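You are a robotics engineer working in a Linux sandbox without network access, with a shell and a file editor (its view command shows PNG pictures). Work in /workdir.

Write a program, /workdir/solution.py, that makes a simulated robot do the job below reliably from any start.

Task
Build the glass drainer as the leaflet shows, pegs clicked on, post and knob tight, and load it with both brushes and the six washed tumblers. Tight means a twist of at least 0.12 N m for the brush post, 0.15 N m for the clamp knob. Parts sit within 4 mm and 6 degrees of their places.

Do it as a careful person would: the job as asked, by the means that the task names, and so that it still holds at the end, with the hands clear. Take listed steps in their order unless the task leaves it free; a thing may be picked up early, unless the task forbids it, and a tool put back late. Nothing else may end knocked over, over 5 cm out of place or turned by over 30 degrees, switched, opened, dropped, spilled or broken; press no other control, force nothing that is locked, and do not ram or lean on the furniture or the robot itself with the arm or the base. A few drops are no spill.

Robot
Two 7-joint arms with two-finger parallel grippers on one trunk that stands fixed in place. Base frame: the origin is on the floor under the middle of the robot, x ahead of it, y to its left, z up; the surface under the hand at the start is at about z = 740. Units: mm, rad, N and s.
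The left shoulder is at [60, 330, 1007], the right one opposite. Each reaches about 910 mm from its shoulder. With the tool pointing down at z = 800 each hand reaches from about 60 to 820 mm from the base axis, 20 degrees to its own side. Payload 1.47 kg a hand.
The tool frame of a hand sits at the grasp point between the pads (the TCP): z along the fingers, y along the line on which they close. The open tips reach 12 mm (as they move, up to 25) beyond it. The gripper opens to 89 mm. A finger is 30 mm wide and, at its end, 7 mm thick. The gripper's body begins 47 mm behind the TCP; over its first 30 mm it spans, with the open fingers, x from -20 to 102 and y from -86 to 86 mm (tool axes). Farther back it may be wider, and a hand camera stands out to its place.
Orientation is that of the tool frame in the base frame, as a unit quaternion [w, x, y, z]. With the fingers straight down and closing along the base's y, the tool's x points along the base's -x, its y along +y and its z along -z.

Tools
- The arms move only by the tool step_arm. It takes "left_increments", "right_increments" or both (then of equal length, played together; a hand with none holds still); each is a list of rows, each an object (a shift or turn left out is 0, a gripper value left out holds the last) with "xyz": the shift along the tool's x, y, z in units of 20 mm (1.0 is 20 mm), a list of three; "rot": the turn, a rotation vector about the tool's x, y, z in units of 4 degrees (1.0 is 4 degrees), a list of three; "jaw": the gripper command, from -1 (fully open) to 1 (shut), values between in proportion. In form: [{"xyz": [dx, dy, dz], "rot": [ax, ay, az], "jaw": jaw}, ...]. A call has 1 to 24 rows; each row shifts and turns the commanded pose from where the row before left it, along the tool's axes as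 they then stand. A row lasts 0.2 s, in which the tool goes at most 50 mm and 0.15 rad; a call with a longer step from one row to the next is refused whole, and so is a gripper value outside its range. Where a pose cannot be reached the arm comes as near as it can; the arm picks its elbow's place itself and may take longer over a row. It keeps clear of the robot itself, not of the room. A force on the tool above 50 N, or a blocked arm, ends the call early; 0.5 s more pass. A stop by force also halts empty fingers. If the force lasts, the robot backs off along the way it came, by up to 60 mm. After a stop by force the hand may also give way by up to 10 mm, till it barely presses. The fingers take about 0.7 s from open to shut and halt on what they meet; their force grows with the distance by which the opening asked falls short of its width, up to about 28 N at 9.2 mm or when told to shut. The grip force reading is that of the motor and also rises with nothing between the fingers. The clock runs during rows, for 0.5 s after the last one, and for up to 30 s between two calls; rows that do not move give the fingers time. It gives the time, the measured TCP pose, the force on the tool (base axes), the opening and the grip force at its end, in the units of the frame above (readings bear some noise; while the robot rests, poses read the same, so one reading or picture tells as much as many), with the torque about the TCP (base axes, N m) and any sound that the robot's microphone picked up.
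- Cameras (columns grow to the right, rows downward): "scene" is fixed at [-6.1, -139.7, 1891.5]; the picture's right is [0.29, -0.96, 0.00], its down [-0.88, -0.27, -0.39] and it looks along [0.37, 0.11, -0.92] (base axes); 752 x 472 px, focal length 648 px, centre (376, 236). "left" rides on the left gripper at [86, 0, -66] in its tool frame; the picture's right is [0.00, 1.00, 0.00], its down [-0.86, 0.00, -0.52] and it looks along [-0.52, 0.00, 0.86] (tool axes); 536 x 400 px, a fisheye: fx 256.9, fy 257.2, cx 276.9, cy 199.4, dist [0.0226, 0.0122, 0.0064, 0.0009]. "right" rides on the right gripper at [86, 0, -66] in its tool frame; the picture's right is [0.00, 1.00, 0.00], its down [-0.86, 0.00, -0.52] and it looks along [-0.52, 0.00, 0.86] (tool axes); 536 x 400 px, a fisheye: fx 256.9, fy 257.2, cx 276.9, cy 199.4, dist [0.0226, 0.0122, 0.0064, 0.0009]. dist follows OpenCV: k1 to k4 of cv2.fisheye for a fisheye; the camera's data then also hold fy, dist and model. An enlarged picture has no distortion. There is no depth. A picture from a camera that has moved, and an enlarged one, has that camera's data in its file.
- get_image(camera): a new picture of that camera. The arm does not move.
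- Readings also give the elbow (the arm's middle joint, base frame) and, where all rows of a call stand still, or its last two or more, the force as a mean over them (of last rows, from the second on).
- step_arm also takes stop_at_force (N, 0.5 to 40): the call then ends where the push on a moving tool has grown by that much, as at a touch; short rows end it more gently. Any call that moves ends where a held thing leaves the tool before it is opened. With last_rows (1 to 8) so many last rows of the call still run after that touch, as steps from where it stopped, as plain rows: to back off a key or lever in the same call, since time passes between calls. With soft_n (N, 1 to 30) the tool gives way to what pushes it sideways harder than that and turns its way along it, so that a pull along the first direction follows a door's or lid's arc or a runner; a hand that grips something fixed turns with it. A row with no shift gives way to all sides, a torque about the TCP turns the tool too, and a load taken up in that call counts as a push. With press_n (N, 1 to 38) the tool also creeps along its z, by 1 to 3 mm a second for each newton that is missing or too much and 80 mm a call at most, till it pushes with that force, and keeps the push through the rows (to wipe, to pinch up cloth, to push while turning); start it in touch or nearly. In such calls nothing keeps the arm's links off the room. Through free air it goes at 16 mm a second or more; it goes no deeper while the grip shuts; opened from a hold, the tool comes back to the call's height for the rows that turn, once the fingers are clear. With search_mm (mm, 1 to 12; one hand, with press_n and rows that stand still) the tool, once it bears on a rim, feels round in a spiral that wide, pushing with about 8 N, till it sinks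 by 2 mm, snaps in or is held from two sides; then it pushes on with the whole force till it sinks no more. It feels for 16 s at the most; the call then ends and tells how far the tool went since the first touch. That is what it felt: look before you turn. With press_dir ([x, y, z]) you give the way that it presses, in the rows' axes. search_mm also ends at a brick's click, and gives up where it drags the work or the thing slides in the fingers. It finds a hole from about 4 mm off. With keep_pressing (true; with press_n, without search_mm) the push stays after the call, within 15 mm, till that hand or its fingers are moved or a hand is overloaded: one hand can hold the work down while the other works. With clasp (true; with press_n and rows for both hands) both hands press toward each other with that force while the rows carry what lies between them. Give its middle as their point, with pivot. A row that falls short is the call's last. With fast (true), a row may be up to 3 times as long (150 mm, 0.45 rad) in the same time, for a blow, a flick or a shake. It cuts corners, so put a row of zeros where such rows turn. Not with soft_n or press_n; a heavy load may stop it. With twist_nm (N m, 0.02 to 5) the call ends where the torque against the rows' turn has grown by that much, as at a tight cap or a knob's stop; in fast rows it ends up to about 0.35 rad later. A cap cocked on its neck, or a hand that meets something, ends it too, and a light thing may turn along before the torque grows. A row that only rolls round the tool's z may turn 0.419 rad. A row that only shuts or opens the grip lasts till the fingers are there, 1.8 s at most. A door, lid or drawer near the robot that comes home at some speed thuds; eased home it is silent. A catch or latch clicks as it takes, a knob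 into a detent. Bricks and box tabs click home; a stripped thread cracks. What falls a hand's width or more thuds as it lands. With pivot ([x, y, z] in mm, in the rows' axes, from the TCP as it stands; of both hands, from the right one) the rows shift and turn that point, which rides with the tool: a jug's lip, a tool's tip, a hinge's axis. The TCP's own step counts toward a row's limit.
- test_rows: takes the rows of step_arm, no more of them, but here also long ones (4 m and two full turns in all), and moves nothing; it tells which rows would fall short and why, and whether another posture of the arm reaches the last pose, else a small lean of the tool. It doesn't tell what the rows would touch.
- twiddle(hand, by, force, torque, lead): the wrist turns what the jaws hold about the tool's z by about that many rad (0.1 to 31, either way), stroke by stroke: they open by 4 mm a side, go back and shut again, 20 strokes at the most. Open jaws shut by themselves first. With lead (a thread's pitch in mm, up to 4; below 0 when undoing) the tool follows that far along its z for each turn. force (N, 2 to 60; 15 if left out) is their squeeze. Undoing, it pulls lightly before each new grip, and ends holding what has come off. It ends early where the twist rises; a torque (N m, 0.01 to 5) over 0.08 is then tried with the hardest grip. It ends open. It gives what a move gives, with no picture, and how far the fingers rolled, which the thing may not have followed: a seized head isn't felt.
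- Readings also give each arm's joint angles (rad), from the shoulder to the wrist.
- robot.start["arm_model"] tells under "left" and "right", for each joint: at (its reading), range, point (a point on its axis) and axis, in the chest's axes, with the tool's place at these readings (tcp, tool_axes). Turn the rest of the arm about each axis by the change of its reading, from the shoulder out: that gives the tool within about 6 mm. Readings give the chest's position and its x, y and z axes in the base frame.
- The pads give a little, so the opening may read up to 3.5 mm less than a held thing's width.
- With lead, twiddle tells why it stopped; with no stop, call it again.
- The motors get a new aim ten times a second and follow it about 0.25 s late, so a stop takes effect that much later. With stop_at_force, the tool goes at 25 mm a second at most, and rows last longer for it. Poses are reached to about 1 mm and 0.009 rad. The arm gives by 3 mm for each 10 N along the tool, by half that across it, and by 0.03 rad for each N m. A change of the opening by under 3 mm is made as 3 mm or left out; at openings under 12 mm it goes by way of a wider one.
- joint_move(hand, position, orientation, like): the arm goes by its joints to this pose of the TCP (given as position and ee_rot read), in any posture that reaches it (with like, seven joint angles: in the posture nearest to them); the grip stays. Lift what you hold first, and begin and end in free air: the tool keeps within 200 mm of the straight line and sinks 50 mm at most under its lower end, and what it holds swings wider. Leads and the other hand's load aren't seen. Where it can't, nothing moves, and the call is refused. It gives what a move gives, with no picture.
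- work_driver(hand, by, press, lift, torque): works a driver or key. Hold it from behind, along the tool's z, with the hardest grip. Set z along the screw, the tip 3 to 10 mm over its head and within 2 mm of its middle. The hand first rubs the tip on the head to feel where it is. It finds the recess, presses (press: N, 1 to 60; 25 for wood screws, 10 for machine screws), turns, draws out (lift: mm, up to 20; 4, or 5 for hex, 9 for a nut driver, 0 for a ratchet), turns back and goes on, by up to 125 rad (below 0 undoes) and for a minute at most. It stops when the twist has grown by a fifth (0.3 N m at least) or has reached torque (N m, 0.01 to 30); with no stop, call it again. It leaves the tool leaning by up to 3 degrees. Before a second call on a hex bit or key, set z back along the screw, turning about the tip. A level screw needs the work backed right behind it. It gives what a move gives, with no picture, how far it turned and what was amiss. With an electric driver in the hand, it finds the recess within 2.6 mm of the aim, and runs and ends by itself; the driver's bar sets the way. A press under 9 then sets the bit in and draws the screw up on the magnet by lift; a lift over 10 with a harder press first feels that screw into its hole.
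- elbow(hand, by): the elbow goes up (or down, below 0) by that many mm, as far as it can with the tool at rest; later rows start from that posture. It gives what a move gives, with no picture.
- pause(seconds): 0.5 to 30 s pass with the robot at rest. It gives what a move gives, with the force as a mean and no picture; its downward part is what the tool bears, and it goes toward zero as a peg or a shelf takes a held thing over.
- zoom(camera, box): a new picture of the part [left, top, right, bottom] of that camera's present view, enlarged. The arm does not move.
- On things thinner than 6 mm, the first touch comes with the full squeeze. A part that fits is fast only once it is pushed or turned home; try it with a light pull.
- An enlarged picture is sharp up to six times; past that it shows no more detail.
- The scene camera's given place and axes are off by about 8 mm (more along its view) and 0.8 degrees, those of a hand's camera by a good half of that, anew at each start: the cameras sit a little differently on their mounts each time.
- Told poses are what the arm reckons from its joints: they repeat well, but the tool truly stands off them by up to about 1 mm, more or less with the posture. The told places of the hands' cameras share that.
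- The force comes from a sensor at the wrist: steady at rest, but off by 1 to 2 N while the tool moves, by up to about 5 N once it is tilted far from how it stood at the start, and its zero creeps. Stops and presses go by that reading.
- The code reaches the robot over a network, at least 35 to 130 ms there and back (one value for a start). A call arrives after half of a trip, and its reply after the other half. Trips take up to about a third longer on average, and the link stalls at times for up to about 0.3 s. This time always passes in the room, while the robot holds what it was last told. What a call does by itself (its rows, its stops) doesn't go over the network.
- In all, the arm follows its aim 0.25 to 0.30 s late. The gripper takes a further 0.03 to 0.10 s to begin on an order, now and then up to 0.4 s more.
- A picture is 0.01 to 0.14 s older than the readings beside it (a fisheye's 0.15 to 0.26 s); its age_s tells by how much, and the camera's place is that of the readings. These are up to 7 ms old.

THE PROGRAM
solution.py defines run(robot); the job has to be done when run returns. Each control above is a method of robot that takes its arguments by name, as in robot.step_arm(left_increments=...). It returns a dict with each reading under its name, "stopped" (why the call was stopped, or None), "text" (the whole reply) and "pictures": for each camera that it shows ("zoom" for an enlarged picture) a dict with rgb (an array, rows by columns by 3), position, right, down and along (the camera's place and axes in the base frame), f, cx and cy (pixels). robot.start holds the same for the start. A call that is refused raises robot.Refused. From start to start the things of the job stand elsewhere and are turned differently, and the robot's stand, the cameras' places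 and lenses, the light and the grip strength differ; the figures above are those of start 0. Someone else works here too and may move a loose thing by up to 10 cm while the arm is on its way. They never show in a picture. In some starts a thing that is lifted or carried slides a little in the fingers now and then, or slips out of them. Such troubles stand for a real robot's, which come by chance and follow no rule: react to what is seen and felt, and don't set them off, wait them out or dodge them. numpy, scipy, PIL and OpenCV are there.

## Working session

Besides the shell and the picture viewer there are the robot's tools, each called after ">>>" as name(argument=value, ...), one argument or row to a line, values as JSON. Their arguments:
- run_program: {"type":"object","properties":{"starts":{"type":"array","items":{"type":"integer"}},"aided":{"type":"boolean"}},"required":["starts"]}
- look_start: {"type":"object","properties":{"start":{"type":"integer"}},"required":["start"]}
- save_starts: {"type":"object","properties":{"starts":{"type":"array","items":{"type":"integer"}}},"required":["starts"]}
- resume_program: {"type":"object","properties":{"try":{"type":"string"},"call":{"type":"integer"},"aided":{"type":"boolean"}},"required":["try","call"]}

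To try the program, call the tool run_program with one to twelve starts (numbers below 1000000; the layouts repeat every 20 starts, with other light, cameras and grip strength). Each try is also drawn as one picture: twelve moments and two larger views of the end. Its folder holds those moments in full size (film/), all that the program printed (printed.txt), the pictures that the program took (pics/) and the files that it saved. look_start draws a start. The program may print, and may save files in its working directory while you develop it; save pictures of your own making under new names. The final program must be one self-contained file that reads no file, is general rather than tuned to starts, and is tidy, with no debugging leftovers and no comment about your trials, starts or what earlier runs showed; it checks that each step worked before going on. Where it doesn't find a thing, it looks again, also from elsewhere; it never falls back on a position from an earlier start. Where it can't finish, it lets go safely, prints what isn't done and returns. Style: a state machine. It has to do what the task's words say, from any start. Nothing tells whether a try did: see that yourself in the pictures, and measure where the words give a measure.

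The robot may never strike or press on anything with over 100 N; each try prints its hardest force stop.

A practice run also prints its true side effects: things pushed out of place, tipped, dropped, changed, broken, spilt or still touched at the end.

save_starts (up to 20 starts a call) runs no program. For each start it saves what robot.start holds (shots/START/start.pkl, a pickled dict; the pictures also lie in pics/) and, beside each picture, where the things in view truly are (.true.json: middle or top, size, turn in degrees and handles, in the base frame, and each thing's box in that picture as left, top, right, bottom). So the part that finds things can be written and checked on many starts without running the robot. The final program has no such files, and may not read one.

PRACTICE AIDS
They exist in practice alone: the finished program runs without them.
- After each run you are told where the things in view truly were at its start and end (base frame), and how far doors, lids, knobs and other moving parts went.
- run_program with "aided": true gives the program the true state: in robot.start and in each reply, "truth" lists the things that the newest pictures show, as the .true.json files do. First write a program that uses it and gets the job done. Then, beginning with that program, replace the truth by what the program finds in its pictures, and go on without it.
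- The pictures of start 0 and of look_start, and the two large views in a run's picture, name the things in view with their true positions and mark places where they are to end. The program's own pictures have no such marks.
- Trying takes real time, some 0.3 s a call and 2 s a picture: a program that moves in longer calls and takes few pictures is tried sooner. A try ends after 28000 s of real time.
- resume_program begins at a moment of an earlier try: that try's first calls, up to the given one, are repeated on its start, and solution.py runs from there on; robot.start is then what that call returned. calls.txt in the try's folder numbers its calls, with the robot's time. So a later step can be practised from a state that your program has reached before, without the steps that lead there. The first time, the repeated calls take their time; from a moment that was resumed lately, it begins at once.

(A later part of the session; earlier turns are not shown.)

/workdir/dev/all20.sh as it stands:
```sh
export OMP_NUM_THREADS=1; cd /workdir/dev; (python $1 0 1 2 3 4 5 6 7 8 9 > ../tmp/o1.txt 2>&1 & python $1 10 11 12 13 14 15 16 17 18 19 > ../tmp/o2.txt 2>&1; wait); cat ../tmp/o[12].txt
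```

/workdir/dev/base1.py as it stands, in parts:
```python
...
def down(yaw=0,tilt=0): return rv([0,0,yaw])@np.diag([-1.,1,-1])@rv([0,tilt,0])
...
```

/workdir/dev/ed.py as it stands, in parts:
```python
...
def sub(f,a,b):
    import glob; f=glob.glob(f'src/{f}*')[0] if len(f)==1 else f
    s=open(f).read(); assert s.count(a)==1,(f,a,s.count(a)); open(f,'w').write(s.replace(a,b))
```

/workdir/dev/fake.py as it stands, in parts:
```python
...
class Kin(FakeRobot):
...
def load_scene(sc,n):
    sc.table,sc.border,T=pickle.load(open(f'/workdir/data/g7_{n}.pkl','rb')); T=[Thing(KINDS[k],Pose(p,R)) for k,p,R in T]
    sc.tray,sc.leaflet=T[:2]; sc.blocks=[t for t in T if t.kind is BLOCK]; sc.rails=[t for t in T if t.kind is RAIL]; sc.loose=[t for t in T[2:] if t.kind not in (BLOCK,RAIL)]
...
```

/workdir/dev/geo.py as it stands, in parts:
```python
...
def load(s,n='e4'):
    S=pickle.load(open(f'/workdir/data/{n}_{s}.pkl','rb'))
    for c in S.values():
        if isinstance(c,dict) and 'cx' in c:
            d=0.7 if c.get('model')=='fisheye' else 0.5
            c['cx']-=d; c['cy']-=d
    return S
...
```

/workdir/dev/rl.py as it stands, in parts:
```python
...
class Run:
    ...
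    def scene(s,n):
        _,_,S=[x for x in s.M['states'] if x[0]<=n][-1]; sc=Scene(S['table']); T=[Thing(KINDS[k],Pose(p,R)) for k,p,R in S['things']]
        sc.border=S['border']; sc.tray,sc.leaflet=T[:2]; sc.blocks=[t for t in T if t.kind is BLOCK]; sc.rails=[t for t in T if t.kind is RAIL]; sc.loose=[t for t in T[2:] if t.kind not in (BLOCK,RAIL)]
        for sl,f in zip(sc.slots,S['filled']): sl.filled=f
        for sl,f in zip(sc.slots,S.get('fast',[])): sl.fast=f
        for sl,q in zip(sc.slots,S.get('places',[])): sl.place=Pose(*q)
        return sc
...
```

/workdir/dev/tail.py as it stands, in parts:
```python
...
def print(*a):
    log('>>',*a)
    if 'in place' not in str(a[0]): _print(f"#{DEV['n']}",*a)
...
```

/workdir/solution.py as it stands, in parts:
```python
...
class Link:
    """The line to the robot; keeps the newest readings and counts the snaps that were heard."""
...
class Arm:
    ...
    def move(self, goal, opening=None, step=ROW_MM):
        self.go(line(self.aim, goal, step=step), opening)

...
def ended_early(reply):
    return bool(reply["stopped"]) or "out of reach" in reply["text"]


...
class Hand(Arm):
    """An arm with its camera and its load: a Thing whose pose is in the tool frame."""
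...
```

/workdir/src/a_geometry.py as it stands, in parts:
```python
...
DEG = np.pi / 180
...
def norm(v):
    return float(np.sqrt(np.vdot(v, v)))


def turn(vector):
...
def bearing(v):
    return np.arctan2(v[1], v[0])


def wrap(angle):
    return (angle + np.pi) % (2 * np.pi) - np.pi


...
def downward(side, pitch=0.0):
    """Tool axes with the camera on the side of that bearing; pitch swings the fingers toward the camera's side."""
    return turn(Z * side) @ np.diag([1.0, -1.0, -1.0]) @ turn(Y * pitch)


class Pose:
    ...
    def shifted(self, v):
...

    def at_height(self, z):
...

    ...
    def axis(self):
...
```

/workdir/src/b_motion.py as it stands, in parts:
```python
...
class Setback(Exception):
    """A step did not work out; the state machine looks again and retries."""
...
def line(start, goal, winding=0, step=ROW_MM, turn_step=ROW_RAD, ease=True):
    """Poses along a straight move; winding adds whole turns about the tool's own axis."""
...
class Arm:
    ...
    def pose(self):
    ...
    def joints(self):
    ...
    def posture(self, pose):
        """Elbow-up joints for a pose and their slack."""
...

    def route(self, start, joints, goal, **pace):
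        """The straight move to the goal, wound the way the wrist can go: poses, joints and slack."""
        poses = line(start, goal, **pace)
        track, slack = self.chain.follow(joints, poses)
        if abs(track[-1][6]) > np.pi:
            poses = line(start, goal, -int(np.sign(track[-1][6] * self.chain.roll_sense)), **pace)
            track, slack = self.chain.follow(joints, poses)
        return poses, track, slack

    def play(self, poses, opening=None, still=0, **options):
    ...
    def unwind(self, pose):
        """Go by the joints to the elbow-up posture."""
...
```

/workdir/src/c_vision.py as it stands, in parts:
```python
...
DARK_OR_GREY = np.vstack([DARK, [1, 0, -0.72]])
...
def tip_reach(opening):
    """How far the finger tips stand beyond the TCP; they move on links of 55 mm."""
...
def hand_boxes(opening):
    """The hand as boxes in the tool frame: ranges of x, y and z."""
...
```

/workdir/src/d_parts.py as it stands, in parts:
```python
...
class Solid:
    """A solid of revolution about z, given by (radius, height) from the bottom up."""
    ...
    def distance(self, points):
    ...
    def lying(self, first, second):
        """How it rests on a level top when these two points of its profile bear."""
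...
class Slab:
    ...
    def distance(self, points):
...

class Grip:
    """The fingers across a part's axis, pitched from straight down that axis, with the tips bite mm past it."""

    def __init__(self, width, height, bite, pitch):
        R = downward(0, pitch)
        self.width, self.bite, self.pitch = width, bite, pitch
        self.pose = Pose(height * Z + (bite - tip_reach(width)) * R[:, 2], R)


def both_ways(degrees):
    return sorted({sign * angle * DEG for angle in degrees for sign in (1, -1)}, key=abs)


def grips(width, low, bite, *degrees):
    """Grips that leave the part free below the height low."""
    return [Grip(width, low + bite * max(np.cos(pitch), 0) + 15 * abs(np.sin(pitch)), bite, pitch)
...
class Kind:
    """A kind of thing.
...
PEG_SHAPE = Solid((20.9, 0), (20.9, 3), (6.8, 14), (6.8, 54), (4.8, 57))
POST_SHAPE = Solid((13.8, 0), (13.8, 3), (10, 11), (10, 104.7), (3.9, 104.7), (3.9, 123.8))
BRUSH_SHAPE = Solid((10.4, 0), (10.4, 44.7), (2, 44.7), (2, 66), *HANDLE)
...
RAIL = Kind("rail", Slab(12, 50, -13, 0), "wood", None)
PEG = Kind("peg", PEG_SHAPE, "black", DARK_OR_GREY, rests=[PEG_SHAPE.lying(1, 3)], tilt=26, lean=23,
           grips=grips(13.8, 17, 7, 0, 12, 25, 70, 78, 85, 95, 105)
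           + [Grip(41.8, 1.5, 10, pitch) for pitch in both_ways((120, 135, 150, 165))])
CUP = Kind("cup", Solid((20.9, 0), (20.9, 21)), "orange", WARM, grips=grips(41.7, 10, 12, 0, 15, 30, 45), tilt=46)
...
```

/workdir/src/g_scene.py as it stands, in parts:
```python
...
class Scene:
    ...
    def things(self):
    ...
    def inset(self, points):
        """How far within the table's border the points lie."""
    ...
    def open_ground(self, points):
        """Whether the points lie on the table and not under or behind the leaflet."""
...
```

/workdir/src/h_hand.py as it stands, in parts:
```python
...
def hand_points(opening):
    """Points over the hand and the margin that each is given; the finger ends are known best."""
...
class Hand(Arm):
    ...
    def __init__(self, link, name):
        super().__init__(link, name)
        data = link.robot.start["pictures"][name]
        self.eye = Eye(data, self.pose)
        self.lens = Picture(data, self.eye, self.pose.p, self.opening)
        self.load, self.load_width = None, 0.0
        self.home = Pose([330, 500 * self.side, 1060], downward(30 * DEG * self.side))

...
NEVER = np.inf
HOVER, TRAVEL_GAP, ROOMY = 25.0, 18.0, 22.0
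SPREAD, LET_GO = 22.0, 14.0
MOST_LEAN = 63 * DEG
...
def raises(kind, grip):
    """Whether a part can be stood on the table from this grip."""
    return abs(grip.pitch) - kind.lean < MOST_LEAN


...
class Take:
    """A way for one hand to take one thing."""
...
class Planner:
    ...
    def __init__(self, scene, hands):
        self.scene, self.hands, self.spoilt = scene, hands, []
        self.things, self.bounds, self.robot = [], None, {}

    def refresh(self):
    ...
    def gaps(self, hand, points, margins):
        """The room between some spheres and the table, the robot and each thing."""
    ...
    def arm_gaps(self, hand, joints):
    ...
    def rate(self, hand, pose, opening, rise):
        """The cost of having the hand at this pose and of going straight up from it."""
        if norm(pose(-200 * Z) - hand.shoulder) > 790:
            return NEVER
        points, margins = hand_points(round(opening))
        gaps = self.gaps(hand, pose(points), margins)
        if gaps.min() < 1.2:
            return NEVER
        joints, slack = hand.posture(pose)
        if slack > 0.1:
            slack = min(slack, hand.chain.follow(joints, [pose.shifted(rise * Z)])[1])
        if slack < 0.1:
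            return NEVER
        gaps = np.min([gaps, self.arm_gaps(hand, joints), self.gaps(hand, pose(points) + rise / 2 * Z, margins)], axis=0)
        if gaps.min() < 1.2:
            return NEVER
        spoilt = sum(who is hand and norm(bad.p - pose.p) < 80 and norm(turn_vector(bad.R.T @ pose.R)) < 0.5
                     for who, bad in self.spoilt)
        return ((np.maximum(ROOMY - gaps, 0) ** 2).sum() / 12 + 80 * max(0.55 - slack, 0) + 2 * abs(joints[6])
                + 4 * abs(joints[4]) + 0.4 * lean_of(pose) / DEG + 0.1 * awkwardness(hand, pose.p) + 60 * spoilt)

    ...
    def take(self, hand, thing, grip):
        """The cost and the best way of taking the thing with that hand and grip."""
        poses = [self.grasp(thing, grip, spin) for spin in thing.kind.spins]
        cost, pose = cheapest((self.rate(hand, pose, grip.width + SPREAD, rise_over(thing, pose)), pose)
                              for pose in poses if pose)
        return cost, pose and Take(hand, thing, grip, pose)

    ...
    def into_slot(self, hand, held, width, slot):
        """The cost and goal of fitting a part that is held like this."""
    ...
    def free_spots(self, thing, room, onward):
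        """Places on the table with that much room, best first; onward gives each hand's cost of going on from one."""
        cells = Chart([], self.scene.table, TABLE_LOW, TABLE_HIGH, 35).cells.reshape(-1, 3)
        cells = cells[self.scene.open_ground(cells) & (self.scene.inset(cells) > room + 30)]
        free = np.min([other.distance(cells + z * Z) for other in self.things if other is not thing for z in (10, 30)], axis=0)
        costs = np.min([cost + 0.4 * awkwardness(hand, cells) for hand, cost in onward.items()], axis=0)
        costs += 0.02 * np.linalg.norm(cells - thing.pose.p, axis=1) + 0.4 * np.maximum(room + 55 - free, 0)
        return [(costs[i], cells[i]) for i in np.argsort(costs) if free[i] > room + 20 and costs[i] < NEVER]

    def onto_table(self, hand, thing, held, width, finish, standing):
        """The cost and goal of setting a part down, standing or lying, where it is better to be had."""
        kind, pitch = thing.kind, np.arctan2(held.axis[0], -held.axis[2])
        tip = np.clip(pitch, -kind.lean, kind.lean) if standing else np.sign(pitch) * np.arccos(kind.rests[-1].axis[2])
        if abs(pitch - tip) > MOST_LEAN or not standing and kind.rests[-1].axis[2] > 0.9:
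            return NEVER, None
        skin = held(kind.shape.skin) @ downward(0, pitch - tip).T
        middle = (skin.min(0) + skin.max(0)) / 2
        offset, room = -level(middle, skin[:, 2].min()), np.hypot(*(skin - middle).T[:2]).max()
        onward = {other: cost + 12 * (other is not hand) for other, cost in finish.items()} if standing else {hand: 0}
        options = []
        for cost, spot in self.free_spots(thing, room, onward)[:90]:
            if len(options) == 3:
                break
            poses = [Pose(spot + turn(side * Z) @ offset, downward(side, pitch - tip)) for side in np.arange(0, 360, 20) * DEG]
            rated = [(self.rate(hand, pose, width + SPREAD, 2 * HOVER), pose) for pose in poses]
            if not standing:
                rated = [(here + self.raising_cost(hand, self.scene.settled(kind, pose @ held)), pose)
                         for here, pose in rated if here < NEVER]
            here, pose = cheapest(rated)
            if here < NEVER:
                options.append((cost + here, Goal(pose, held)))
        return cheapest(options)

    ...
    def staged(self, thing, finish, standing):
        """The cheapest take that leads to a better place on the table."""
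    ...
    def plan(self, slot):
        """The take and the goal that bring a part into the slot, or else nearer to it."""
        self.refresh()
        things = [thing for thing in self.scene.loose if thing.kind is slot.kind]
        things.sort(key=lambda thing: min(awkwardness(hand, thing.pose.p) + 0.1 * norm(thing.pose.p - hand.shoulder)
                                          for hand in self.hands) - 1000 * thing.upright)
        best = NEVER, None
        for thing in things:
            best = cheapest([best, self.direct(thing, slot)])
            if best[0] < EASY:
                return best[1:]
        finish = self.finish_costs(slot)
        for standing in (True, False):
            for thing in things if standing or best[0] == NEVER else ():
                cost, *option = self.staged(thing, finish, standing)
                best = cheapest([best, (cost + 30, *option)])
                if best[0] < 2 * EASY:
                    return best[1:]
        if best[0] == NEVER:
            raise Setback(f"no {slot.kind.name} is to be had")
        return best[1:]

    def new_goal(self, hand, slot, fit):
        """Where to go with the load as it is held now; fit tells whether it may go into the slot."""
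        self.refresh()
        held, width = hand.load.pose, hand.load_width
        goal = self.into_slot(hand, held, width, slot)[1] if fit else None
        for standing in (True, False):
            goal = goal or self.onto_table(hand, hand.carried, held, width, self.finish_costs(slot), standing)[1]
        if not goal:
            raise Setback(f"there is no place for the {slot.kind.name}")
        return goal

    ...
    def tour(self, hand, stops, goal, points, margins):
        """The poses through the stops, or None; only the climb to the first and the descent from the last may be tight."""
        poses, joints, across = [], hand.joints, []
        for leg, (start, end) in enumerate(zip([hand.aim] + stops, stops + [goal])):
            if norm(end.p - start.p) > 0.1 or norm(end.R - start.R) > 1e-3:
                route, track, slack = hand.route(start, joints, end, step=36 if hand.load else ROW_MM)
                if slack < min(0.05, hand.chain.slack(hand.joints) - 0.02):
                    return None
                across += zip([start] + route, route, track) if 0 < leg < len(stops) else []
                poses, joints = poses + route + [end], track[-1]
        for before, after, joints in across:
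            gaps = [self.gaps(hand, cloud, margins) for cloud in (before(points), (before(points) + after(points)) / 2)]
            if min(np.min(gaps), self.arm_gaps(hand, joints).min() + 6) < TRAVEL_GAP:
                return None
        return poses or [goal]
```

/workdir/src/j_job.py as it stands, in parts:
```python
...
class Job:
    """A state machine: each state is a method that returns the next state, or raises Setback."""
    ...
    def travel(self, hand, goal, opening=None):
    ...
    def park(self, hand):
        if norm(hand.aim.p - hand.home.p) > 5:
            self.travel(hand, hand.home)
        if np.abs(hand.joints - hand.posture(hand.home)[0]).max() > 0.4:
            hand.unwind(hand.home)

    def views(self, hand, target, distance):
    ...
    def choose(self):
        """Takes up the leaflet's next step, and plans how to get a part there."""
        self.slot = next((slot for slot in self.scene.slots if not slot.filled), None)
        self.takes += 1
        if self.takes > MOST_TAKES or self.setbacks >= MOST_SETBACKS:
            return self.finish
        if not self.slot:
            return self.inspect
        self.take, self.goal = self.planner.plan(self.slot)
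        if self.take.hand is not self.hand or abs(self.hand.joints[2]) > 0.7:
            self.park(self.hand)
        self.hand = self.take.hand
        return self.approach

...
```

View /workdir/shots/15/pics/000_scene.png

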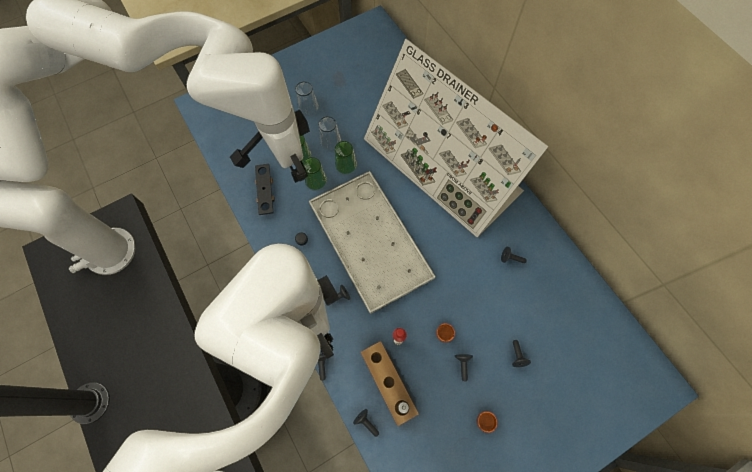

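```bash
cd /workdir/dev; cat > q2.py <<'EOF'
from fake import *
rb=Kin(15); J=Job(rb); sc=J.scene; load_scene(sc,15); P=J.planner; P.refresh(); h=J.hands[1]
t=max((t for t in sc.loose if t.kind is PEG),key=lambda t:t.pose.p[0]); print(t.pose.p,t.pose.axis,h.shoulder, 'tipreach',tip_reach(39),tip_reach(61))
names=[x.kind.name for x in P.things]+['robot','table']
for skew in (0,15,22,30,38):
  for lean in (50,56,62,68,74):
    side=bearing(t.pose.axis)+skew*DEG; R=downward(side,lean*DEG); p=Pose(t.pose(1.5*Z)+7*Z+(15-tip_reach(39))*R[:,2],R)
    pts,m=hand_points(61); G=P.gaps(h,p(pts),m); q,s=h.posture(p); A=P.arm_gaps(h,q)
    print(skew,lean,'reach',round(norm(p(-200*Z)-h.shoulder)),'slack',round(s,2),q,names[G.argmin()],round(G.min()),names[A.argmin()],round(A.min()))
print(hand_boxes(60))
EOF
python q2.py; grep -n "def tip_reach" -A22 ../src/c_vision.py
```

```text
[ 914.49 -201.41  760.98] [ 0.69 -0.67 -0.27] [  59.83 -330.01 1007.2 ] tipreach 24.088424685297127 20.72361109205862
0 50 reach 786 slack -68.54 [ 0.29  1.75 -0.5  -0.03 -0.27  1.1   1.34] leaflet -10 tray 22
0 56 reach 782 slack -66.55 [ 0.3   1.77 -0.58 -0.05 -0.32  1.08  1.42] leaflet -13 tray 22
0 62 reach 781 slack -65.49 [ 0.31  1.8  -0.65 -0.05 -0.37  1.07  1.5 ] leaflet -15 tray 22
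0 68 reach 781 slack -62.48 [ 0.34  1.79 -0.69  0.02 -0.47  1.05  1.61] leaflet -16 tray 22
0 74 reach 782 slack -62.4 [ 0.37  1.8  -0.74  0.07 -0.55  1.04  1.71] leaflet -17 tray 22
15 50 reach 753 slack -17.09 [ 0.34  1.65 -0.75  0.26 -0.01  0.72  1.13] leaflet -5 tray 22
15 56 reach 746 slack -12.02 [ 0.34  1.69 -0.85  0.23 -0.05  0.68  1.25] leaflet -5 brush 21
15 62 reach 742 slack -8.72 [ 0.35  1.72 -0.89  0.23 -0.2   0.65  1.4 ] leaflet -6 brush 13
15 68 reach 740 slack -5.63 [ 0.39  1.71 -0.93  0.31 -0.36  0.6   1.58] leaflet -8 brush 13
15 74 reach 740 slack -5.35 [ 0.49  1.71 -1.1   0.47 -0.37  0.53  1.76] leaflet -10 tray 21
22 50 reach 740 slack -15.16 [ 0.25  1.73 -0.59  0.09 -0.1   0.69  0.98] leaflet -5 brush 8
22 56 reach 732 slack 0.08 [ 0.36  1.53 -0.53  0.53 -0.46  0.44  1.28] leaflet -6 brush 22
22 62 reach 727 slack 0.18 [ 0.42  1.53 -0.68  0.63 -0.57  0.35  1.52] leaflet -7 brush 16
22 68 reach 724 slack 0.22 [ 0.48  1.57 -0.85  0.67 -0.64  0.31  1.74] leaflet -7 brush 12
22 74 reach 723 slack 0.23 [ 0.53  1.64 -1.04  0.68 -0.65  0.3   1.93] table -9 brush 9
30 50 reach 728 slack 0.2 [ 0.32  1.46 -0.4   0.65 -0.32  0.33  0.94] leaflet 2 brush 20
30 56 reach 719 slack 0.3 [ 0.39  1.45 -0.58  0.75 -0.37  0.19  1.15] leaflet 3 brush 7
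30 62 reach 713 slack 0.35 [ 0.47  1.51 -0.81  0.8  -0.37  0.09  1.37] leaflet 3 brush -4
30 68 reach 709 slack 0.39 [ 0.56  1.62 -1.1   0.84 -0.23  0.02  1.52] leaflet 1 brush -17
30 74 reach 708 slack 0.29 [ 0.62  1.77 -1.37  0.85 -0.04 -0.01  1.64] table -9 brush -25
38 50 reach 719 slack 0.31 [ 0.29  1.41 -0.33  0.76 -0.21  0.18  0.68] table 8 brush 8
38 56 reach 710 slack 0.39 [ 0.36  1.43 -0.52  0.84 -0.21  0.02  0.84] table 8 brush -10
38 62 reach 703 slack 0.42 [ 0.45  1.51 -0.76  0.87 -0.13 -0.1   1.01] table 8 brush -27
38 68 reach 698 slack 0.42 [ 0.53  1.64 -1.01  0.87  0.11 -0.18  1.06] table 2 brush -40
38 74 reach 697 slack 0.26 [ 0.56  1.8  -1.28  0.83  0.42 -0.2   1.07] table -9 brush -51
[[[ -16.     16.  ]
  [  30.     37.  ]
  [ -19.07   20.93]]

 [[  -8.      8.  ]
  [  30.     44.  ]
  [ -19.07   11.93]]

 [[ -15.     15.  ]
  [  31.     50.  ]
  [ -29.07  -14.07]]

 [[ -10.     10.  ]
  [  38.     75.4 ]
  [ -51.07  -26.07]]

 [[ -10.     10.  ]
  [  40.     75.4 ]
  [ -88.    -41.07]]

 [[ -16.     16.  ]
  [ -37.    -30.  ]
  [ -19.07   20.93]]

 [[  -8.      8.  ]
  [ -44.    -30.  ]
  [ -19.07   11.93]]

 [[ -15.     15.  ]
  [ -50.    -31.  ]
  [ -29.07  -14.07]]

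 [[ -10.     10.  ]
  [ -75.4   -38.  ]
  [ -51.07  -26.07]]

 [[ -10.     10.  ]
  [ -75.4   -40.  ]
  [ -88.    -41.07]]

 [[ -24.     24.  ]
  [ -50.     50.  ]
  [ -75.    -46.  ]]

 [[ -36.     36.  ]
  [ -50.     50.  ]
  [-150.    -75.  ]]

 [[ -46.     46.  ]
  [ -46.     46.  ]
  [-200.   -150.  ]]

 [[ -58.    -30.  ]
  [ -22.     22.  ]
  [-114.    -76.  ]]

 [[  30.     80.  ]
  [  -6.      6.  ]
  [-126.    -80.  ]]

 [[  70.    108.  ]
  [ -13.     13.  ]
  [ -98.    -60.  ]]]
11:def tip_reach(opening):
12-    """How far the finger tips stand beyond the TCP; they move on links of 55 mm."""
13-    return np.sqrt(55.0 ** 2 - (opening / 2 - 9) ** 2) - 29.9
14-
15-
16-def hand_boxes(opening):
17-    """The hand as boxes in the tool frame: ranges of x, y and z."""
18-    half, tip = opening / 2, tip_reach(opening)
19-    knuckle = 52 + 0.78 * half
20-    finger = [((-16, 16), (half, half + 7), (tip - 40, tip)),
21-              ((-8, 8), (half, half + 14), (tip - 40, tip - 9)),
22-              ((-15, 15), (half + 1, half + 20), (tip - 50, tip - 35)),
23-              ((-10, 10), (half + 8, knuckle), (tip - 72, tip - 47)),
24-              ((-10, 10), (40, knuckle), (-88, tip - 62))]
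25-    body = [((-24, 24), (-50, 50), (-75, -46)), ((-36, 36), (-50, 50), (-150, -75)), ((-46, 46), (-46, 46), (-200, -150)),
26-            ((-58, -30), (-22, 22), (-114, -76)), ((30, 80), (-6, 6), (-126, -80)), ((70, 108), (-13, 13), (-98, -60))]
27-    return np.array(finger + [(x, (-y[1], -y[0]), z) for x, y, z in finger] + body, float)
28-
29-
30-def box_points(box, spacing):
31-    """Points over the faces of a box."""
32-    steps = [np.linspace(low, high, 2 + int((high - low) / spacing)) for low, high in box]
33-    points = np.stack(np.meshgrid(*steps), -1).reshape(-1, 3)
```

```bash
cd /workdir/dev; cat ed.py; python - <<'EOF'
from ed import sub
sub('d','''class Grip:
    """The fingers across a part's axis, pitched from straight down that axis, with the tips bite mm past it."""

    def __init__(self, width, height, bite, pitch):
        R = downward(0, pitch)
        self.width, self.bite, self.pitch = width, bite, pitch
        self.pose = Pose(height * Z + (bite - tip_reach(width)) * R[:, 2], R)
''','''class Grip:
    """The fingers across a part's axis, pitched from straight down that axis, with the tips bite mm past it."""

    def __init__(self, width, height, bite, pitch):
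        R = downward(0, pitch)
        self.width, self.bite, self.pitch, self.risk = width, bite, pitch, 0
        self.pose = Pose(height * Z + (bite - tip_reach(width)) * R[:, 2], R)

    def swung(self, rest, angle):
        """This grip on the foot of a lying part, swung aside about the vertical: a last resort at the edge of the reach."""
        grip = Grip(self.width * np.cos(angle) + 1.5, 1.5, 15, self.pitch)
        foot, up = 1.5 * Z, rest.R[2]
        grip.pose, grip.risk = Pose(foot + 7 * up, turn(angle * up)) @ grip.pose.shifted(-foot), 120
        return grip
''')
sub('d','''PEG = Kind("peg", PEG_SHAPE, "black", DARK_OR_GREY, rests=[PEG_SHAPE.lying(1, 3)], tilt=26, lean=23,
           grips=grips(13.8, 17, 7, 0, 12, 25, 70, 78, 85, 95, 105)
           + [Grip(41.8, 1.5, 10, pitch) for pitch in both_ways((120, 135, 150, 165))])''','''PEG = Kind("peg", PEG_SHAPE, "black", DARK_OR_GREY, rests=[PEG_LYING], tilt=26, lean=23,
           grips=grips(13.8, 17, 7, 0, 12, 25, 70, 78, 85, 95, 105)
           + [Grip(41.8, 1.5, 10, pitch) for pitch in both_ways((120, 135, 150, 165))]
           + [Grip(41.8, 1.5, 10, 154 * DEG).swung(PEG_LYING, angle) for angle in both_ways((18, 33))])''')
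sub('d','''POST_SHAPE = Solid(''','''PEG_LYING = PEG_SHAPE.lying(1, 3)
POST_SHAPE = Solid(''')
sub('h','''Pose([330, 500 * self.side, 1060], downward(30 * DEG * self.side))''','''Pose([170, 640 * self.side, 1070], downward(45 * DEG * self.side))''')
sub('h','''    """Whether a part can be stood on the table from this grip."""
    return abs(grip.pitch) - kind.lean < MOST_LEAN''','''    """Whether a part can be stood on the table from this grip; with a pitch below 0 the camera goes down."""
    return -35 * DEG - kind.lean < grip.pitch < MOST_LEAN + kind.lean''')
sub('h','''                + 4 * abs(joints[4]) + 0.4''','''                + 4 * abs(joints[4]) + 60 * max(0.3 - joints[5], 0) + 0.4''')
sub('h','''        return cost, pose and Take(hand, thing, grip, pose)''','''        return cost + grip.risk, pose and Take(hand, thing, grip, pose)''')
sub('h','''        tip = np.clip(pitch, -kind.lean, kind.lean) if standing else np.sign(pitch) * np.arccos(kind.rests[-1].axis[2])
''','''        lying = np.sign(pitch) * np.arccos(np.clip(kind.rests[-1].axis[2] / np.hypot(*held.axis[::2]), -1, 1))
        tip = np.clip(pitch, -kind.lean, kind.lean) if standing else lying
''')
sub('h','''        if abs(pitch - tip) > MOST_LEAN or not standing and kind.rests[-1].axis[2] > 0.9:
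''','''        if abs(pitch - tip) > MOST_LEAN or (abs(held.axis[1]) > 0.2 if standing else kind.rests[-1].axis[2] > 0.9):
''')
sub('h','''        cells = cells[self.scene.open_ground(cells) & (self.scene.inset(cells) > room + 30)]
''','''        cells = cells[self.scene.open_ground(cells) & (self.scene.inset(cells) > room + 30)]
        for crowded in self.crowded:
            cells = cells[crowded.distance(cells) > room + ELBOW_ROOM + 20]
''')
sub('h','''        self.scene, self.hands, self.spoilt = scene, hands, []
''','''        self.scene, self.hands, self.spoilt, self.crowded = scene, hands, [], []
''')
sub('h','''HOVER, TRAVEL_GAP, ROOMY = 25.0, 18.0, 22.0''','''HOVER, TRAVEL_GAP, ROOMY, ELBOW_ROOM = 25.0, 18.0, 22.0, 90.0''')
sub('h','''        if best[0] == NEVER:
            raise Setback(f"no {slot.kind.name} is to be had")
        return best[1:]
''','''        return best[1:] if best[0] < NEVER else self.make_room(things, slot)

    def make_room(self, things, slot):
        """The take and the goal that move a neighbour away from one of these things."""
        pairs = [(thing.distance(other.skin).min(), thing, other) for thing in things for other in self.scene.loose
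                 if other.kind is not slot.kind]
        for gap, thing, neighbour in sorted(pairs, key=lambda pair: pair[0]):
            self.crowded = [thing]
            for standing in (True, False) if gap < ELBOW_ROOM else ():
                cost, *option = self.staged(neighbour, dict.fromkeys(self.hands, 0), standing)
                if cost < NEVER:
                    return option
        raise Setback(f"no {slot.kind.name} is to be had")
''')
sub('h','''        """The take and the goal that bring a part into the slot, or else nearer to it."""
        self.refresh()
''','''        """The take and the goal that bring a part into the slot, or else nearer to it."""
        self.refresh()
        self.crowded = []
''')
sub('h','''        goal = self.into_slot(hand, held, width, slot)[1] if fit else None''','''        goal = self.into_slot(hand, held, width, slot)[1] if fit and hand.load.kind is slot.kind else None''')
sub('h','''            raise Setback(f"there is no place for the {slot.kind.name}")''','''            raise Setback(f"there is no place for the {hand.load.kind.name}")''')
sub('h','''            gaps = [self.gaps(hand, cloud, margins) for cloud in (before(points), (before(points) + after(points)) / 2)]
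            if min(np.min(gaps), self.arm_gaps(hand, joints).min() + 6) < TRAVEL_GAP:
                return None''','''            gaps = [self.gaps(hand, cloud, margins) for cloud in (before(points), (before(points) + after(points)) / 2)]
            *things, robot, table = np.min(gaps + [self.arm_gaps(hand, joints) + 6], axis=0)
            if min([table] + things) < TRAVEL_GAP or robot < 0:
                return None''')
sub('b','''    def route(self''','''    def twisted(self, limit):
        """Whether a joint has strayed from the elbow-up posture by more than the limit."""
        return np.abs(wrap(self.joints - self.posture(self.aim)[0])).max() > limit

    def route(self''')
sub('j','''        if norm(hand.aim.p - hand.home.p) > 5:
            self.travel(hand, hand.home)
        if np.abs(hand.joints - hand.posture(hand.home)[0]).max() > 0.4:
            hand.unwind(hand.home)
''','''        """Brings the hand home; by the joints if there is no straight way or the arm is twisted."""
        if norm(hand.aim.p - hand.home.p) > 5:
            try:
                self.travel(hand, hand.home)
            except Setback:
                hand.play(line(hand.aim, hand.aim.at_height(hand.home.p[2])))
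        if norm(hand.aim.p - hand.home.p) > 5 or hand.twisted(0.4):
            hand.unwind(hand.home)
''')
sub('j','''abs(self.hand.joints[2]) > 0.7:''','''self.hand.twisted(0.8):''')
EOF
cd /workdir; time bash dev/all20.sh fake.py > tmp/fake20.txt; cut -c1-300 tmp/fake20.txt
```

```text
import os; os.chdir('/workdir')
def sub(f,a,b):
    import glob; f=glob.glob(f'src/{f}*')[0] if len(f)==1 else f
    s=open(f).read(); assert s.count(a)==1,(f,a,s.count(a)); open(f,'w').write(s.replace(a,b))
0 t26 rows2151 pegR78^ pegR pegL78^(slack0.04) pegL pegR78^ pegR pegR78^ pegR pegR78^ pegR pegL105_ pegL78^ pegL cupR cupR posR plaR knoR bruL bruR-15 greL greL greL cleL cleL cleL (106, 'pegL105_ take')
1 t24 rows2001 pegR85^ pegR pegR78^ pegR pegR78^ pegR pegR78^ pegR pegR78^ pegR pegL-105_ pegL85^ pegL cupR cupR-15 posR plaR knoR bruR bruR-15 greL greL greL cleL cleL cleL15 (81, 'plaR0 take')
2 t30 rows2336 pegR78^ pegR pegR78^ pegR pegR85^ pegR pegR-105_ pegR85^ pegR pegR-105_ pegR78^ pegR pegR120_ pegR78^ pegR cupR cupR posR plaL-36 knoR bruR bruL greL greL greL cleL cleL cleL (101, 'pegR78^ take')
3 t22 rows1778 pegR85^ pegL pegR78^ pegR pegR85^ pegR pegR78^ pegR pegR78^ pegR pegR120_ pegR85^ pegR cupR cupR posR plaR24 knoR bruR bruR greL greL greL15 cleL cleL cleL15 (96, 'pegR78^ take')
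4 t25 rows1967 pegL85^ pegL pegR78^ pegR pegR78^ pegR pegR-120_ pegR78^ pegR pegL105_ pegL78^ pegL pegR120_ pegR78^ pegR cupR cupR posR plaR12 knoR bruR-15 bruR greL greL greL cleL cleL cleL15 (90, 'plaR12 take')
5 t38 rows2194 pegR85^ pegL pegR78^ pegR pegR85^ pegR pegR120_ pegR78^ pegR pegR-105_ pegR78^ pegR pegR120_ pegR78^ pegR cupR cupR15 posR plaR knoR bruR bruR greL greL greL15 cleL cleL cleL15 (123, 'pegR85^ take')
6 t36 rows2044 pegR78^ pegR pegR78^ pegR pegR78^ pegR pegR78^ pegR pegL-120_ pegL78^ pegL pegL120_ pegL85^ pegL cupL cupR posR plaR knoL bruL bruR-15 greR greL greL cleL !!there is no way for the left hand!! (92, 'pegL120_ take')
7 t31 rows1754 pegR78^ pegR12 pegR78^ pegR pegR78^ pegR pegR85^ pegR pegR120_ pegR78^ pegR pegR105_ pegR78^ pegR cupR cupR posR plaR knoR bruR bruR greL greL greL cleL cleL cleL15 (133, 'pegR85^ take')
8 t38 rows2234 pegL78^ pegL pegR85^ pegR12 pegR85^ pegR pegL78^ pegL pegR-105_ pegR78^ pegR pegR95_ pegR85^ pegR cupL15 cupR posR plaL knoL bruR bruR greL greL greL15 cleL cleL cleL15 (82, 'pegL78^ take')
9 t9 rows411 pegL78^ pegL pegR78^ pegR pegR78^ !!there is no way for the right hand!! (96, 'pegR78^ take')
10 t22 rows2060 pegR78^ pegL pegR85^ pegR pegR85^ pegR pegR78^ pegR pegR78^ pegR pegL120_ pegL78^ pegL cupR cupR posR plaL36 knoL bruR bruR greL greL greL cleL cleL cleL15 (98, 'pegR78^ take')
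11 t27 rows2094 pegR78^ pegL pegR78^ pegL pegR78^ pegR pegR78^ pegL pegR-120_ pegR78^ pegR pegR105_ pegR85^ pegR cupL cupR posR plaL-24 knoL bruR bruR greL greL greL cleL cleL cleL (108, 'pegR78^ take')
12 t26 rows2100 pegR78^ pegR pegR85^ pegR pegR85^ pegR pegR85^ pegR pegR120_ pegR78^ pegR pegR-120_ pegR78^ pegR cupR cupR posR plaR knoL bruL bruR greL greL greL cleL cleL cleL (115, 'pegR85^ take')
13 t23 rows2157 pegR78^ pegR pegR78^ pegR pegR78^ pegR pegR78^ pegR pegR78^ pegR pegR120_ pegR85^ pegR cupR cupR posR plaL-24 knoR bruR bruR greL greL greL15 cleL cleL cleL15 (90, 'pegR120_ take')
14 t27 rows2140 pegR78^ pegR pegR85^ pegR pegR85^ pegR pegR85^ pegR pegR-120_ pegR78^ pegR pegR120_ pegR78^ pegR cupL cupL posR plaR12 knoR bruR bruL greL greL greL cleL cleL cleL (113, 'pegR85^ take')
15 t45 rows2175 pegR85^ pegR pegR78^ pegR pegR-120_ pegR78^ pegR pegR-120_ pegR78^ pegR pegR120_ pegR78^ pegR pegR154_ pegR85^ pegR12 cupR15 cupR30 posR^ posL plaL knoL bruL15 bruR15 greL15 greL greL cleL30 cleL15 cleL !!there is no way for the left hand!! (128, 'pegR154_ take')
16 t33 rows2183 pegR85^ pegR pegR85^ pegR pegR78^ pegR pegR78^ pegR pegR78^ pegR pegR-120_ pegR78^ pegR cupR cupR posR greL^ greL^ plaR knoR bruR bruR-15 greL greL greL cleL cleL cleL15 (111, 'pegR85^ take')
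17 t37 rows2063 pegR78^ pegR pegR78^ pegR pegR-120_ pegR78^ pegR pegR105_ pegR78^ pegR pegR-120_ pegR78^ pegR pegL105_(slack0.05) pegL85^ pegL cupR cupL posR plaR knoR bruR bruR-15 greL greL greL cleL cleL cleL15 (121, 'pegL105_ take')
18 t47 rows2320 pegR85^ pegR pegR78^ pegR pegR105_ pegR85^ pegR pegR120_ pegR78^ pegR pegR-120_ pegR78^ pegL pegL105_ pegL85^ pegL cupL-15 cupL-15 posL plaL-36 knoL bruL bruR greL greL greL cleL cleL cleL (72, 'pegL105_ take')
19 t7 rows475 pegR85^ pegL pegR85^ pegL pegR85^ !!there is no way for the right hand!! (87, 'pegR85^ take')
real	4m54.225s
user	9m21.375s
sys	0m0.325s
```

```bash
cd /workdir/dev; export OMP_NUM_THREADS=1; (python dbg.py 9 6 > ../tmp/o1.txt 2>&1 & python dbg.py 19 15 > ../tmp/o2.txt 2>&1; wait); cat ../tmp/o[12].txt | cut -c1-300
```

```text
FAIL right from [ 772.5 -253.1  771.8] side -160 lean 27 q [-2.5 -1.   2.4  1.5  1.3  0.6  2.1] to [ 621.6 -394.2  816.2] side 100 lean 55 qgoal [-0.6  0.9  0.3  1.3  0.6  1.5 -2.3] 0.74 load peg
   40 leg0 slack0.56 hand table 8 arm tray 22 | leg1 slack-0.38 hand tray 22 arm tray 22 q[-3.4 -0.9  2.9  1.2  0.9  1.7 -2.4] | leg2 slack-0.38 hand tray 22 arm tray 22 q[-3.4 -0.9  2.9  1.2  0.9  1.7 -2.5]
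   90 leg0 slack0.57 hand table 17 arm tray 22 | leg1 slack-0.38 hand tray 22 arm tray 22 q[-3.4 -0.9  2.9  1.2  0.9  1.8 -2.4] | leg2 slack-0.37 hand tray 22 arm tray 22 q[-3.4 -0.9  2.9  1.2  0.9  1.8 -2.4]
   140 leg0 slack0.57 hand table 18 arm tray 22 | leg1 slack-0.37 hand tray 22 arm tray 22 q[-3.4 -0.8  2.9  1.2  0.9  1.8 -2.3] | leg2 slack-0.37 hand tray 22 arm tray 22 q[-3.4 -0.8  2.9  1.2  0.9  1.8 -2.3]
   195 leg0 slack0.57 hand table 15 arm tray 22 | leg1 slack-0.37 hand tray 22 arm tray 22 q[-3.4 -0.8  2.9  1.1  0.9  1.9 -2.2] | leg2 slack-0.36 hand tray 22 arm tray 22 q[-3.4 -0.8  2.9  1.1  0.9  1.9 -2.3]
   285 leg0 slack0.57 hand table 16 arm tray 22 | leg1 slack-0.41 hand tray 22 arm tray 22 q[-3.5 -0.8  2.8  0.8  1.   2.1 -2.1] | leg2 slack-0.39 hand tray 22 arm tray 22 q[-3.4 -0.8  2.8  0.9  1.   2.1 -2.1]
9 t9 rows411 pegL78^ pegL pegR78^ pegR pegR78^ !!there is no way for the right hand!! (96, 'pegR78^ take')
FAIL left from [494.4 410.6 817.2] side 10 lean 0 q [-0.8  0.2  0.7  2.3 -0.2  0.7  0.1] to [ 519.6 -171.6  910. ] side -34 lean 0 qgoal [ 0.8  0.8 -0.   1.   0.   1.3  0.2] 0.52 load clear tumbler
   40 leg0 slack0.83 hand table 8 arm tray 22 | leg1 slack0.49 hand clear tumbler -18 arm tray 22 | leg2 slack0.49 hand tray 22 arm tray 22
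   90 leg0 slack0.84 hand table 17 arm tray 22 | leg1 slack0.49 hand brush -9 arm tray 22 | leg2 slack0.49 hand tray 22 arm tray 22
   140 leg0 slack0.84 hand table 18 arm tray 22 | leg1 slack0.32 hand brush -6 arm tray 22 | leg2 slack0.36 hand tray 22 arm tray 22
   195 leg0 slack0.83 hand table 15 arm tray 22 | leg1 slack-1.00 hand tray 22 arm tray 22 q[ 0.7  1.1  0.8  0.4 -0.7  1.8  0.4] | leg2 slack-0.01 hand tray 22 arm tray 22 q[ 0.7  1.   0.4  0.4 -0.3  1.7  0.3]
   285 leg0 slack0.84 hand table 16 arm tray 22 | leg1 slack-1.00 hand tray 22 arm tray 22 q[ 0.7  0.9  0.8  0.4 -0.6  1.9  0.4] | leg2 slack-1.00 hand tray 22 arm tray 22 q[ 0.9  1.  -0.1  0.4  0.1  1.7  0.2]
6 t33 rows2044 pegR78^ pegR pegR78^ pegR pegR78^ pegR pegR78^ pegR pegL-120_ pegL78^ pegL pegL120_ pegL85^ pegL cupL cupR posR plaR knoL bruL bruR-15 greR greL greL cleL !!there is no way for the left hand!! (92, 'pegL120_ take')
FAIL right from [ 702.1 -130.9  771.1] side 168 lean 20 q [-2.6 -0.8  2.9  1.6 -0.   0.4 -2.5] to [ 589.6 -288.   812.3] side 120 lean 62 qgoal [-0.4  1.   0.2  1.2  0.6  1.7 -2.4] 0.64 load peg
   40 leg0 slack0.17 hand table 8 arm tray 22 | leg1 slack-0.37 hand brush -12 arm tray 22 q[-3.4 -1.   3.2  1.2  0.7  1.8 -2.5] | leg2 slack-0.37 hand tray 22 arm tray 22 q[-3.4 -1.   3.2  1.2  0.7  1.8 -2.5]
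   90 leg0 slack0.18 hand table 17 arm tray 22 | leg1 slack-0.33 hand brush -8 arm tray 22 q[-3.4 -0.9  3.1  1.2  0.7  1.9 -2.4] | leg2 slack-0.32 hand tray 22 arm tray 22 q[-3.4 -0.9  3.1  1.2  0.7  1.9 -2.4]
   140 leg0 slack0.18 hand table 18 arm tray 22 | leg1 slack-0.29 hand brush 8 arm tray 22 q[-3.3 -0.9  3.1  1.1  0.8  2.  -2.4] | leg2 slack-0.29 hand tray 22 arm tray 22 q[-3.3 -0.9  3.1  1.1  0.8  2.  -2.4]
   195 leg0 slack0.18 hand table 15 arm tray 22 | leg1 slack-0.27 hand tray 22 arm tray 22 q[-3.3 -0.8  3.   1.1  0.9  2.1 -2.3] | leg2 slack-0.27 hand tray 22 arm tray 22 q[-3.3 -0.8  3.   1.1  0.8  2.1 -2.3]
   285 leg0 slack0.18 hand table 16 arm tray 22 | leg1 slack-0.30 hand tray 22 arm tray 22 q[-3.4 -0.8  3.   0.8  1.   2.3 -2.1] | leg2 slack-0.29 hand tray 22 arm tray 22 q[-3.3 -0.8  3.   0.9  0.9  2.2 -2.2]
19 t10 rows475 pegR85^ pegL pegR85^ pegL pegR85^ !!there is no way for the right hand!! (87, 'pegR85^ take')
FAIL right from [ 531.5 -577.2  833.2] side 60 lean 49 q [-1.8  1.5  1.4  1.8 -0.7  1.1 -1.3] to [ 170. -640. 1070.] side -45 lean 0 qgoal [-1.2 -0.5  0.   2.2  0.   1.4 -0.4] 0.94 load None
   40 leg0 slack0.59 hand tray 22 arm tray 22 | leg1 slack-0.15 hand tray 22 arm tray 22 q[-3.2  0.8  2.4  2.2 -0.5  1.6  0.1] | leg2 slack-0.15 hand tray 22 arm tray 22 q[-3.2  0.8  2.4  2.2 -0.5  1.6  0.1]
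   90 leg0 slack0.62 hand tray 22 arm tray 22 | leg1 slack-0.14 hand tray 22 arm tray 22 q[-3.2  0.8  2.4  2.2 -0.5  1.6  0.1] | leg2 slack-0.14 hand tray 22 arm tray 22 q[-3.2  0.8  2.4  2.2 -0.5  1.6  0.1]
   140 leg0 slack0.61 hand tray 22 arm tray 22 | leg1 slack-0.14 hand tray 22 arm tray 22 q[-3.2  0.8  2.4  2.2 -0.5  1.6  0.1] | leg2 slack-0.14 hand tray 22 arm tray 22 q[-3.2  0.8  2.4  2.2 -0.5  1.6  0.1]
   195 leg0 slack0.61 hand tray 22 arm tray 22 | leg1 slack-0.13 hand tray 22 arm tray 22 q[-3.2  0.8  2.4  2.2 -0.5  1.6  0.1] | leg2 slack-0.13 hand tray 22 arm tray 22 q[-3.2  0.8  2.4  2.2 -0.5  1.6  0.1]
   285 leg0 slack0.61 hand tray 22 arm tray 22 | leg1 slack-0.11 hand tray 22 arm tray 22 q[-3.2  0.9  2.4  2.2 -0.6  1.6  0.2] | leg2 slack-0.11 hand tray 22 arm tray 22 q[-3.2  0.9  2.4  2.2 -0.6  1.6  0.2]
FAIL left from [704.9 464.7 817.7] side 14 lean 0 q [-0.6  0.9  0.6  1.3 -0.5  1.1  0.3] to [691.7  49.1 910.5] side -62 lean 0 qgoal [ 0.4  0.9 -0.   0.8  0.   1.4 -0.7] 0.39 load clear tumbler
   40 leg0 slack0.79 hand table 8 arm tray 22 | leg1 slack0.36 hand brush -8 arm tray 22 | leg2 slack0.36 hand tray 22 arm tray 22
   90 leg0 slack0.71 hand table 17 arm tray 22 | leg1 slack0.36 hand brush -9 arm tray 22 | leg2 slack0.36 hand tray 22 arm tray 22
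   140 leg0 slack0.59 hand table 18 arm tray 22 | leg1 slack0.09 hand brush -7 arm tray 22 | leg2 slack0.17 hand tray 22 arm tray 22
   195 leg0 slack0.35 hand table 15 arm tray 22 | leg1 slack-1.00 hand tray 22 arm tray 22 q[ 0.5  1.3  0.2 -0.1 -0.2  2.  -0.7] | leg2 slack-1.00 hand tray 22 arm tray 22 q[ 0.4  1.1  0.2  0.4 -0.1  1.7 -0.6]
   285 leg0 slack-1.00 hand table 16 arm tray 22 q[-0.1  1.2  0.4 -0.2 -0.4  2.1  0. ] | leg1 slack-1.00 hand tray 22 arm tray 22 q[ 0.1  0.9  0.   0.3 -0.   2.  -0.3] | leg2 slack-1.00 hand tray 22 arm tray 22 q[ 0.4  0.9 -0.   0.4  0.   1.8 -0.7]
15 t44 rows2175 pegR85^ pegR pegR78^ pegR pegR-120_ pegR78^ pegR pegR-120_ pegR78^ pegR pegR120_ pegR78^ pegR pegR154_ pegR85^ pegR12 cupR15 cupR30 posR^ posL plaL knoL bruL15 bruR15 greL15 greL greL cleL30 cleL15 cleL !!there is no way for the left hand!! (128, 'pegR154_ take')
```

```bash
cd /workdir; cat > dev/xi.py <<'EOF'
def run(robot):
    link=Link(robot); L,h=[Hand(link,n) for n in('left','right')]
    L.move(Pose([330,600,1060],downward(0.5)))
    P=lambda x,y,z,s,p: Pose([x,y,z],downward(s*DEG,p*DEG))
    H=h.home; H2=P(330,-720,1040,-45,0)
    seq=[H,P(772,-253,900,-160,-27),P(621,-394,900,100,55),H,P(702,-131,900,168,-20),P(590,-288,900,120,62),H,P(300,-300,900,60,0),P(600,-100,900,0,0),P(380,-100,960,0,10),P(530,-577,900,60,49),H2,P(772,-253,900,-160,-27),H2,P(702,-131,900,168,-20),H2,P(300,200,900,60,0),P(300,-350,900,-60,0),P(650,-450,900,-60,0)]
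    for g in seq:
        poses,track,slack=h.route(h.aim,h.joints,g); t=link.readings['time']
        r=h.play(poses+[g])
        print(g.p.round(),'pred',track[-1].round(1),'real',h.joints.round(1),'nom',h.posture(g)[0].round(1),f'slack {slack:.2f} err {norm(h.pose.p-g.p):.0f} rows {len(poses)} t {link.readings["time"]-t:.1f}',ended_early(r))
        if g is H or g is H2:
            if h.twisted(0.4):
                t=link.readings['time']
                try: h.unwind(g); print('  unwound',h.joints.round(1),f't {link.readings["time"]-t:.1f}')
                except Setback as e: print(e)
EOF
{ cat src/*.py; echo "np.set_printoptions(suppress=True,linewidth=250)"; cat dev/xi.py; } > solution.py
```

```text
(no output)
```

>>> run_program(
  starts=[9],
)

```text
start 9: the program crashed; ended at 4 s after 1 calls; force stops 0; side effects: none; picture: runs/024_start9/film.png
truly, at the start (base frame, mm): 
truly, at the end (base frame, mm): 
Traceback (most recent call last):
  File "solution.py", line 1898, in run
    L.move(Pose([330,600,1060],downward(0.5)))
    ~~~~~~^^^^^^^^^^^^^^^^^^^^^^^^^^^^^^^^^^^^
  File "solution.py", line 270, in move
    self.go(line(self.aim, goal, step=step), opening)
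    ~~~~~~~^^^^^^^^^^^^^^^^^^^^^^^^^^^^^^^^^^^^^^^^^^
  File "solution.py", line 267, in go
    raise Setback(f"the {self.name} arm did not get there: {reply['stopped'] or 'out of reach'}")
<run_path>.Setback: the left arm did not get there: out of reach
```

```bash
cd /workdir; sed -i 's|    L.move(Pose(\[330,600,1060\],downward(0.5)))|    L.play(L.route(L.aim,L.joints,Pose([330,600,1060],downward(0.5)))[0])|' dev/xi.py; { cat src/*.py; echo "np.set_printoptions(suppress=True,linewidth=250)"; cat dev/xi.py; } > solution.py
```

```text
(no output)
```

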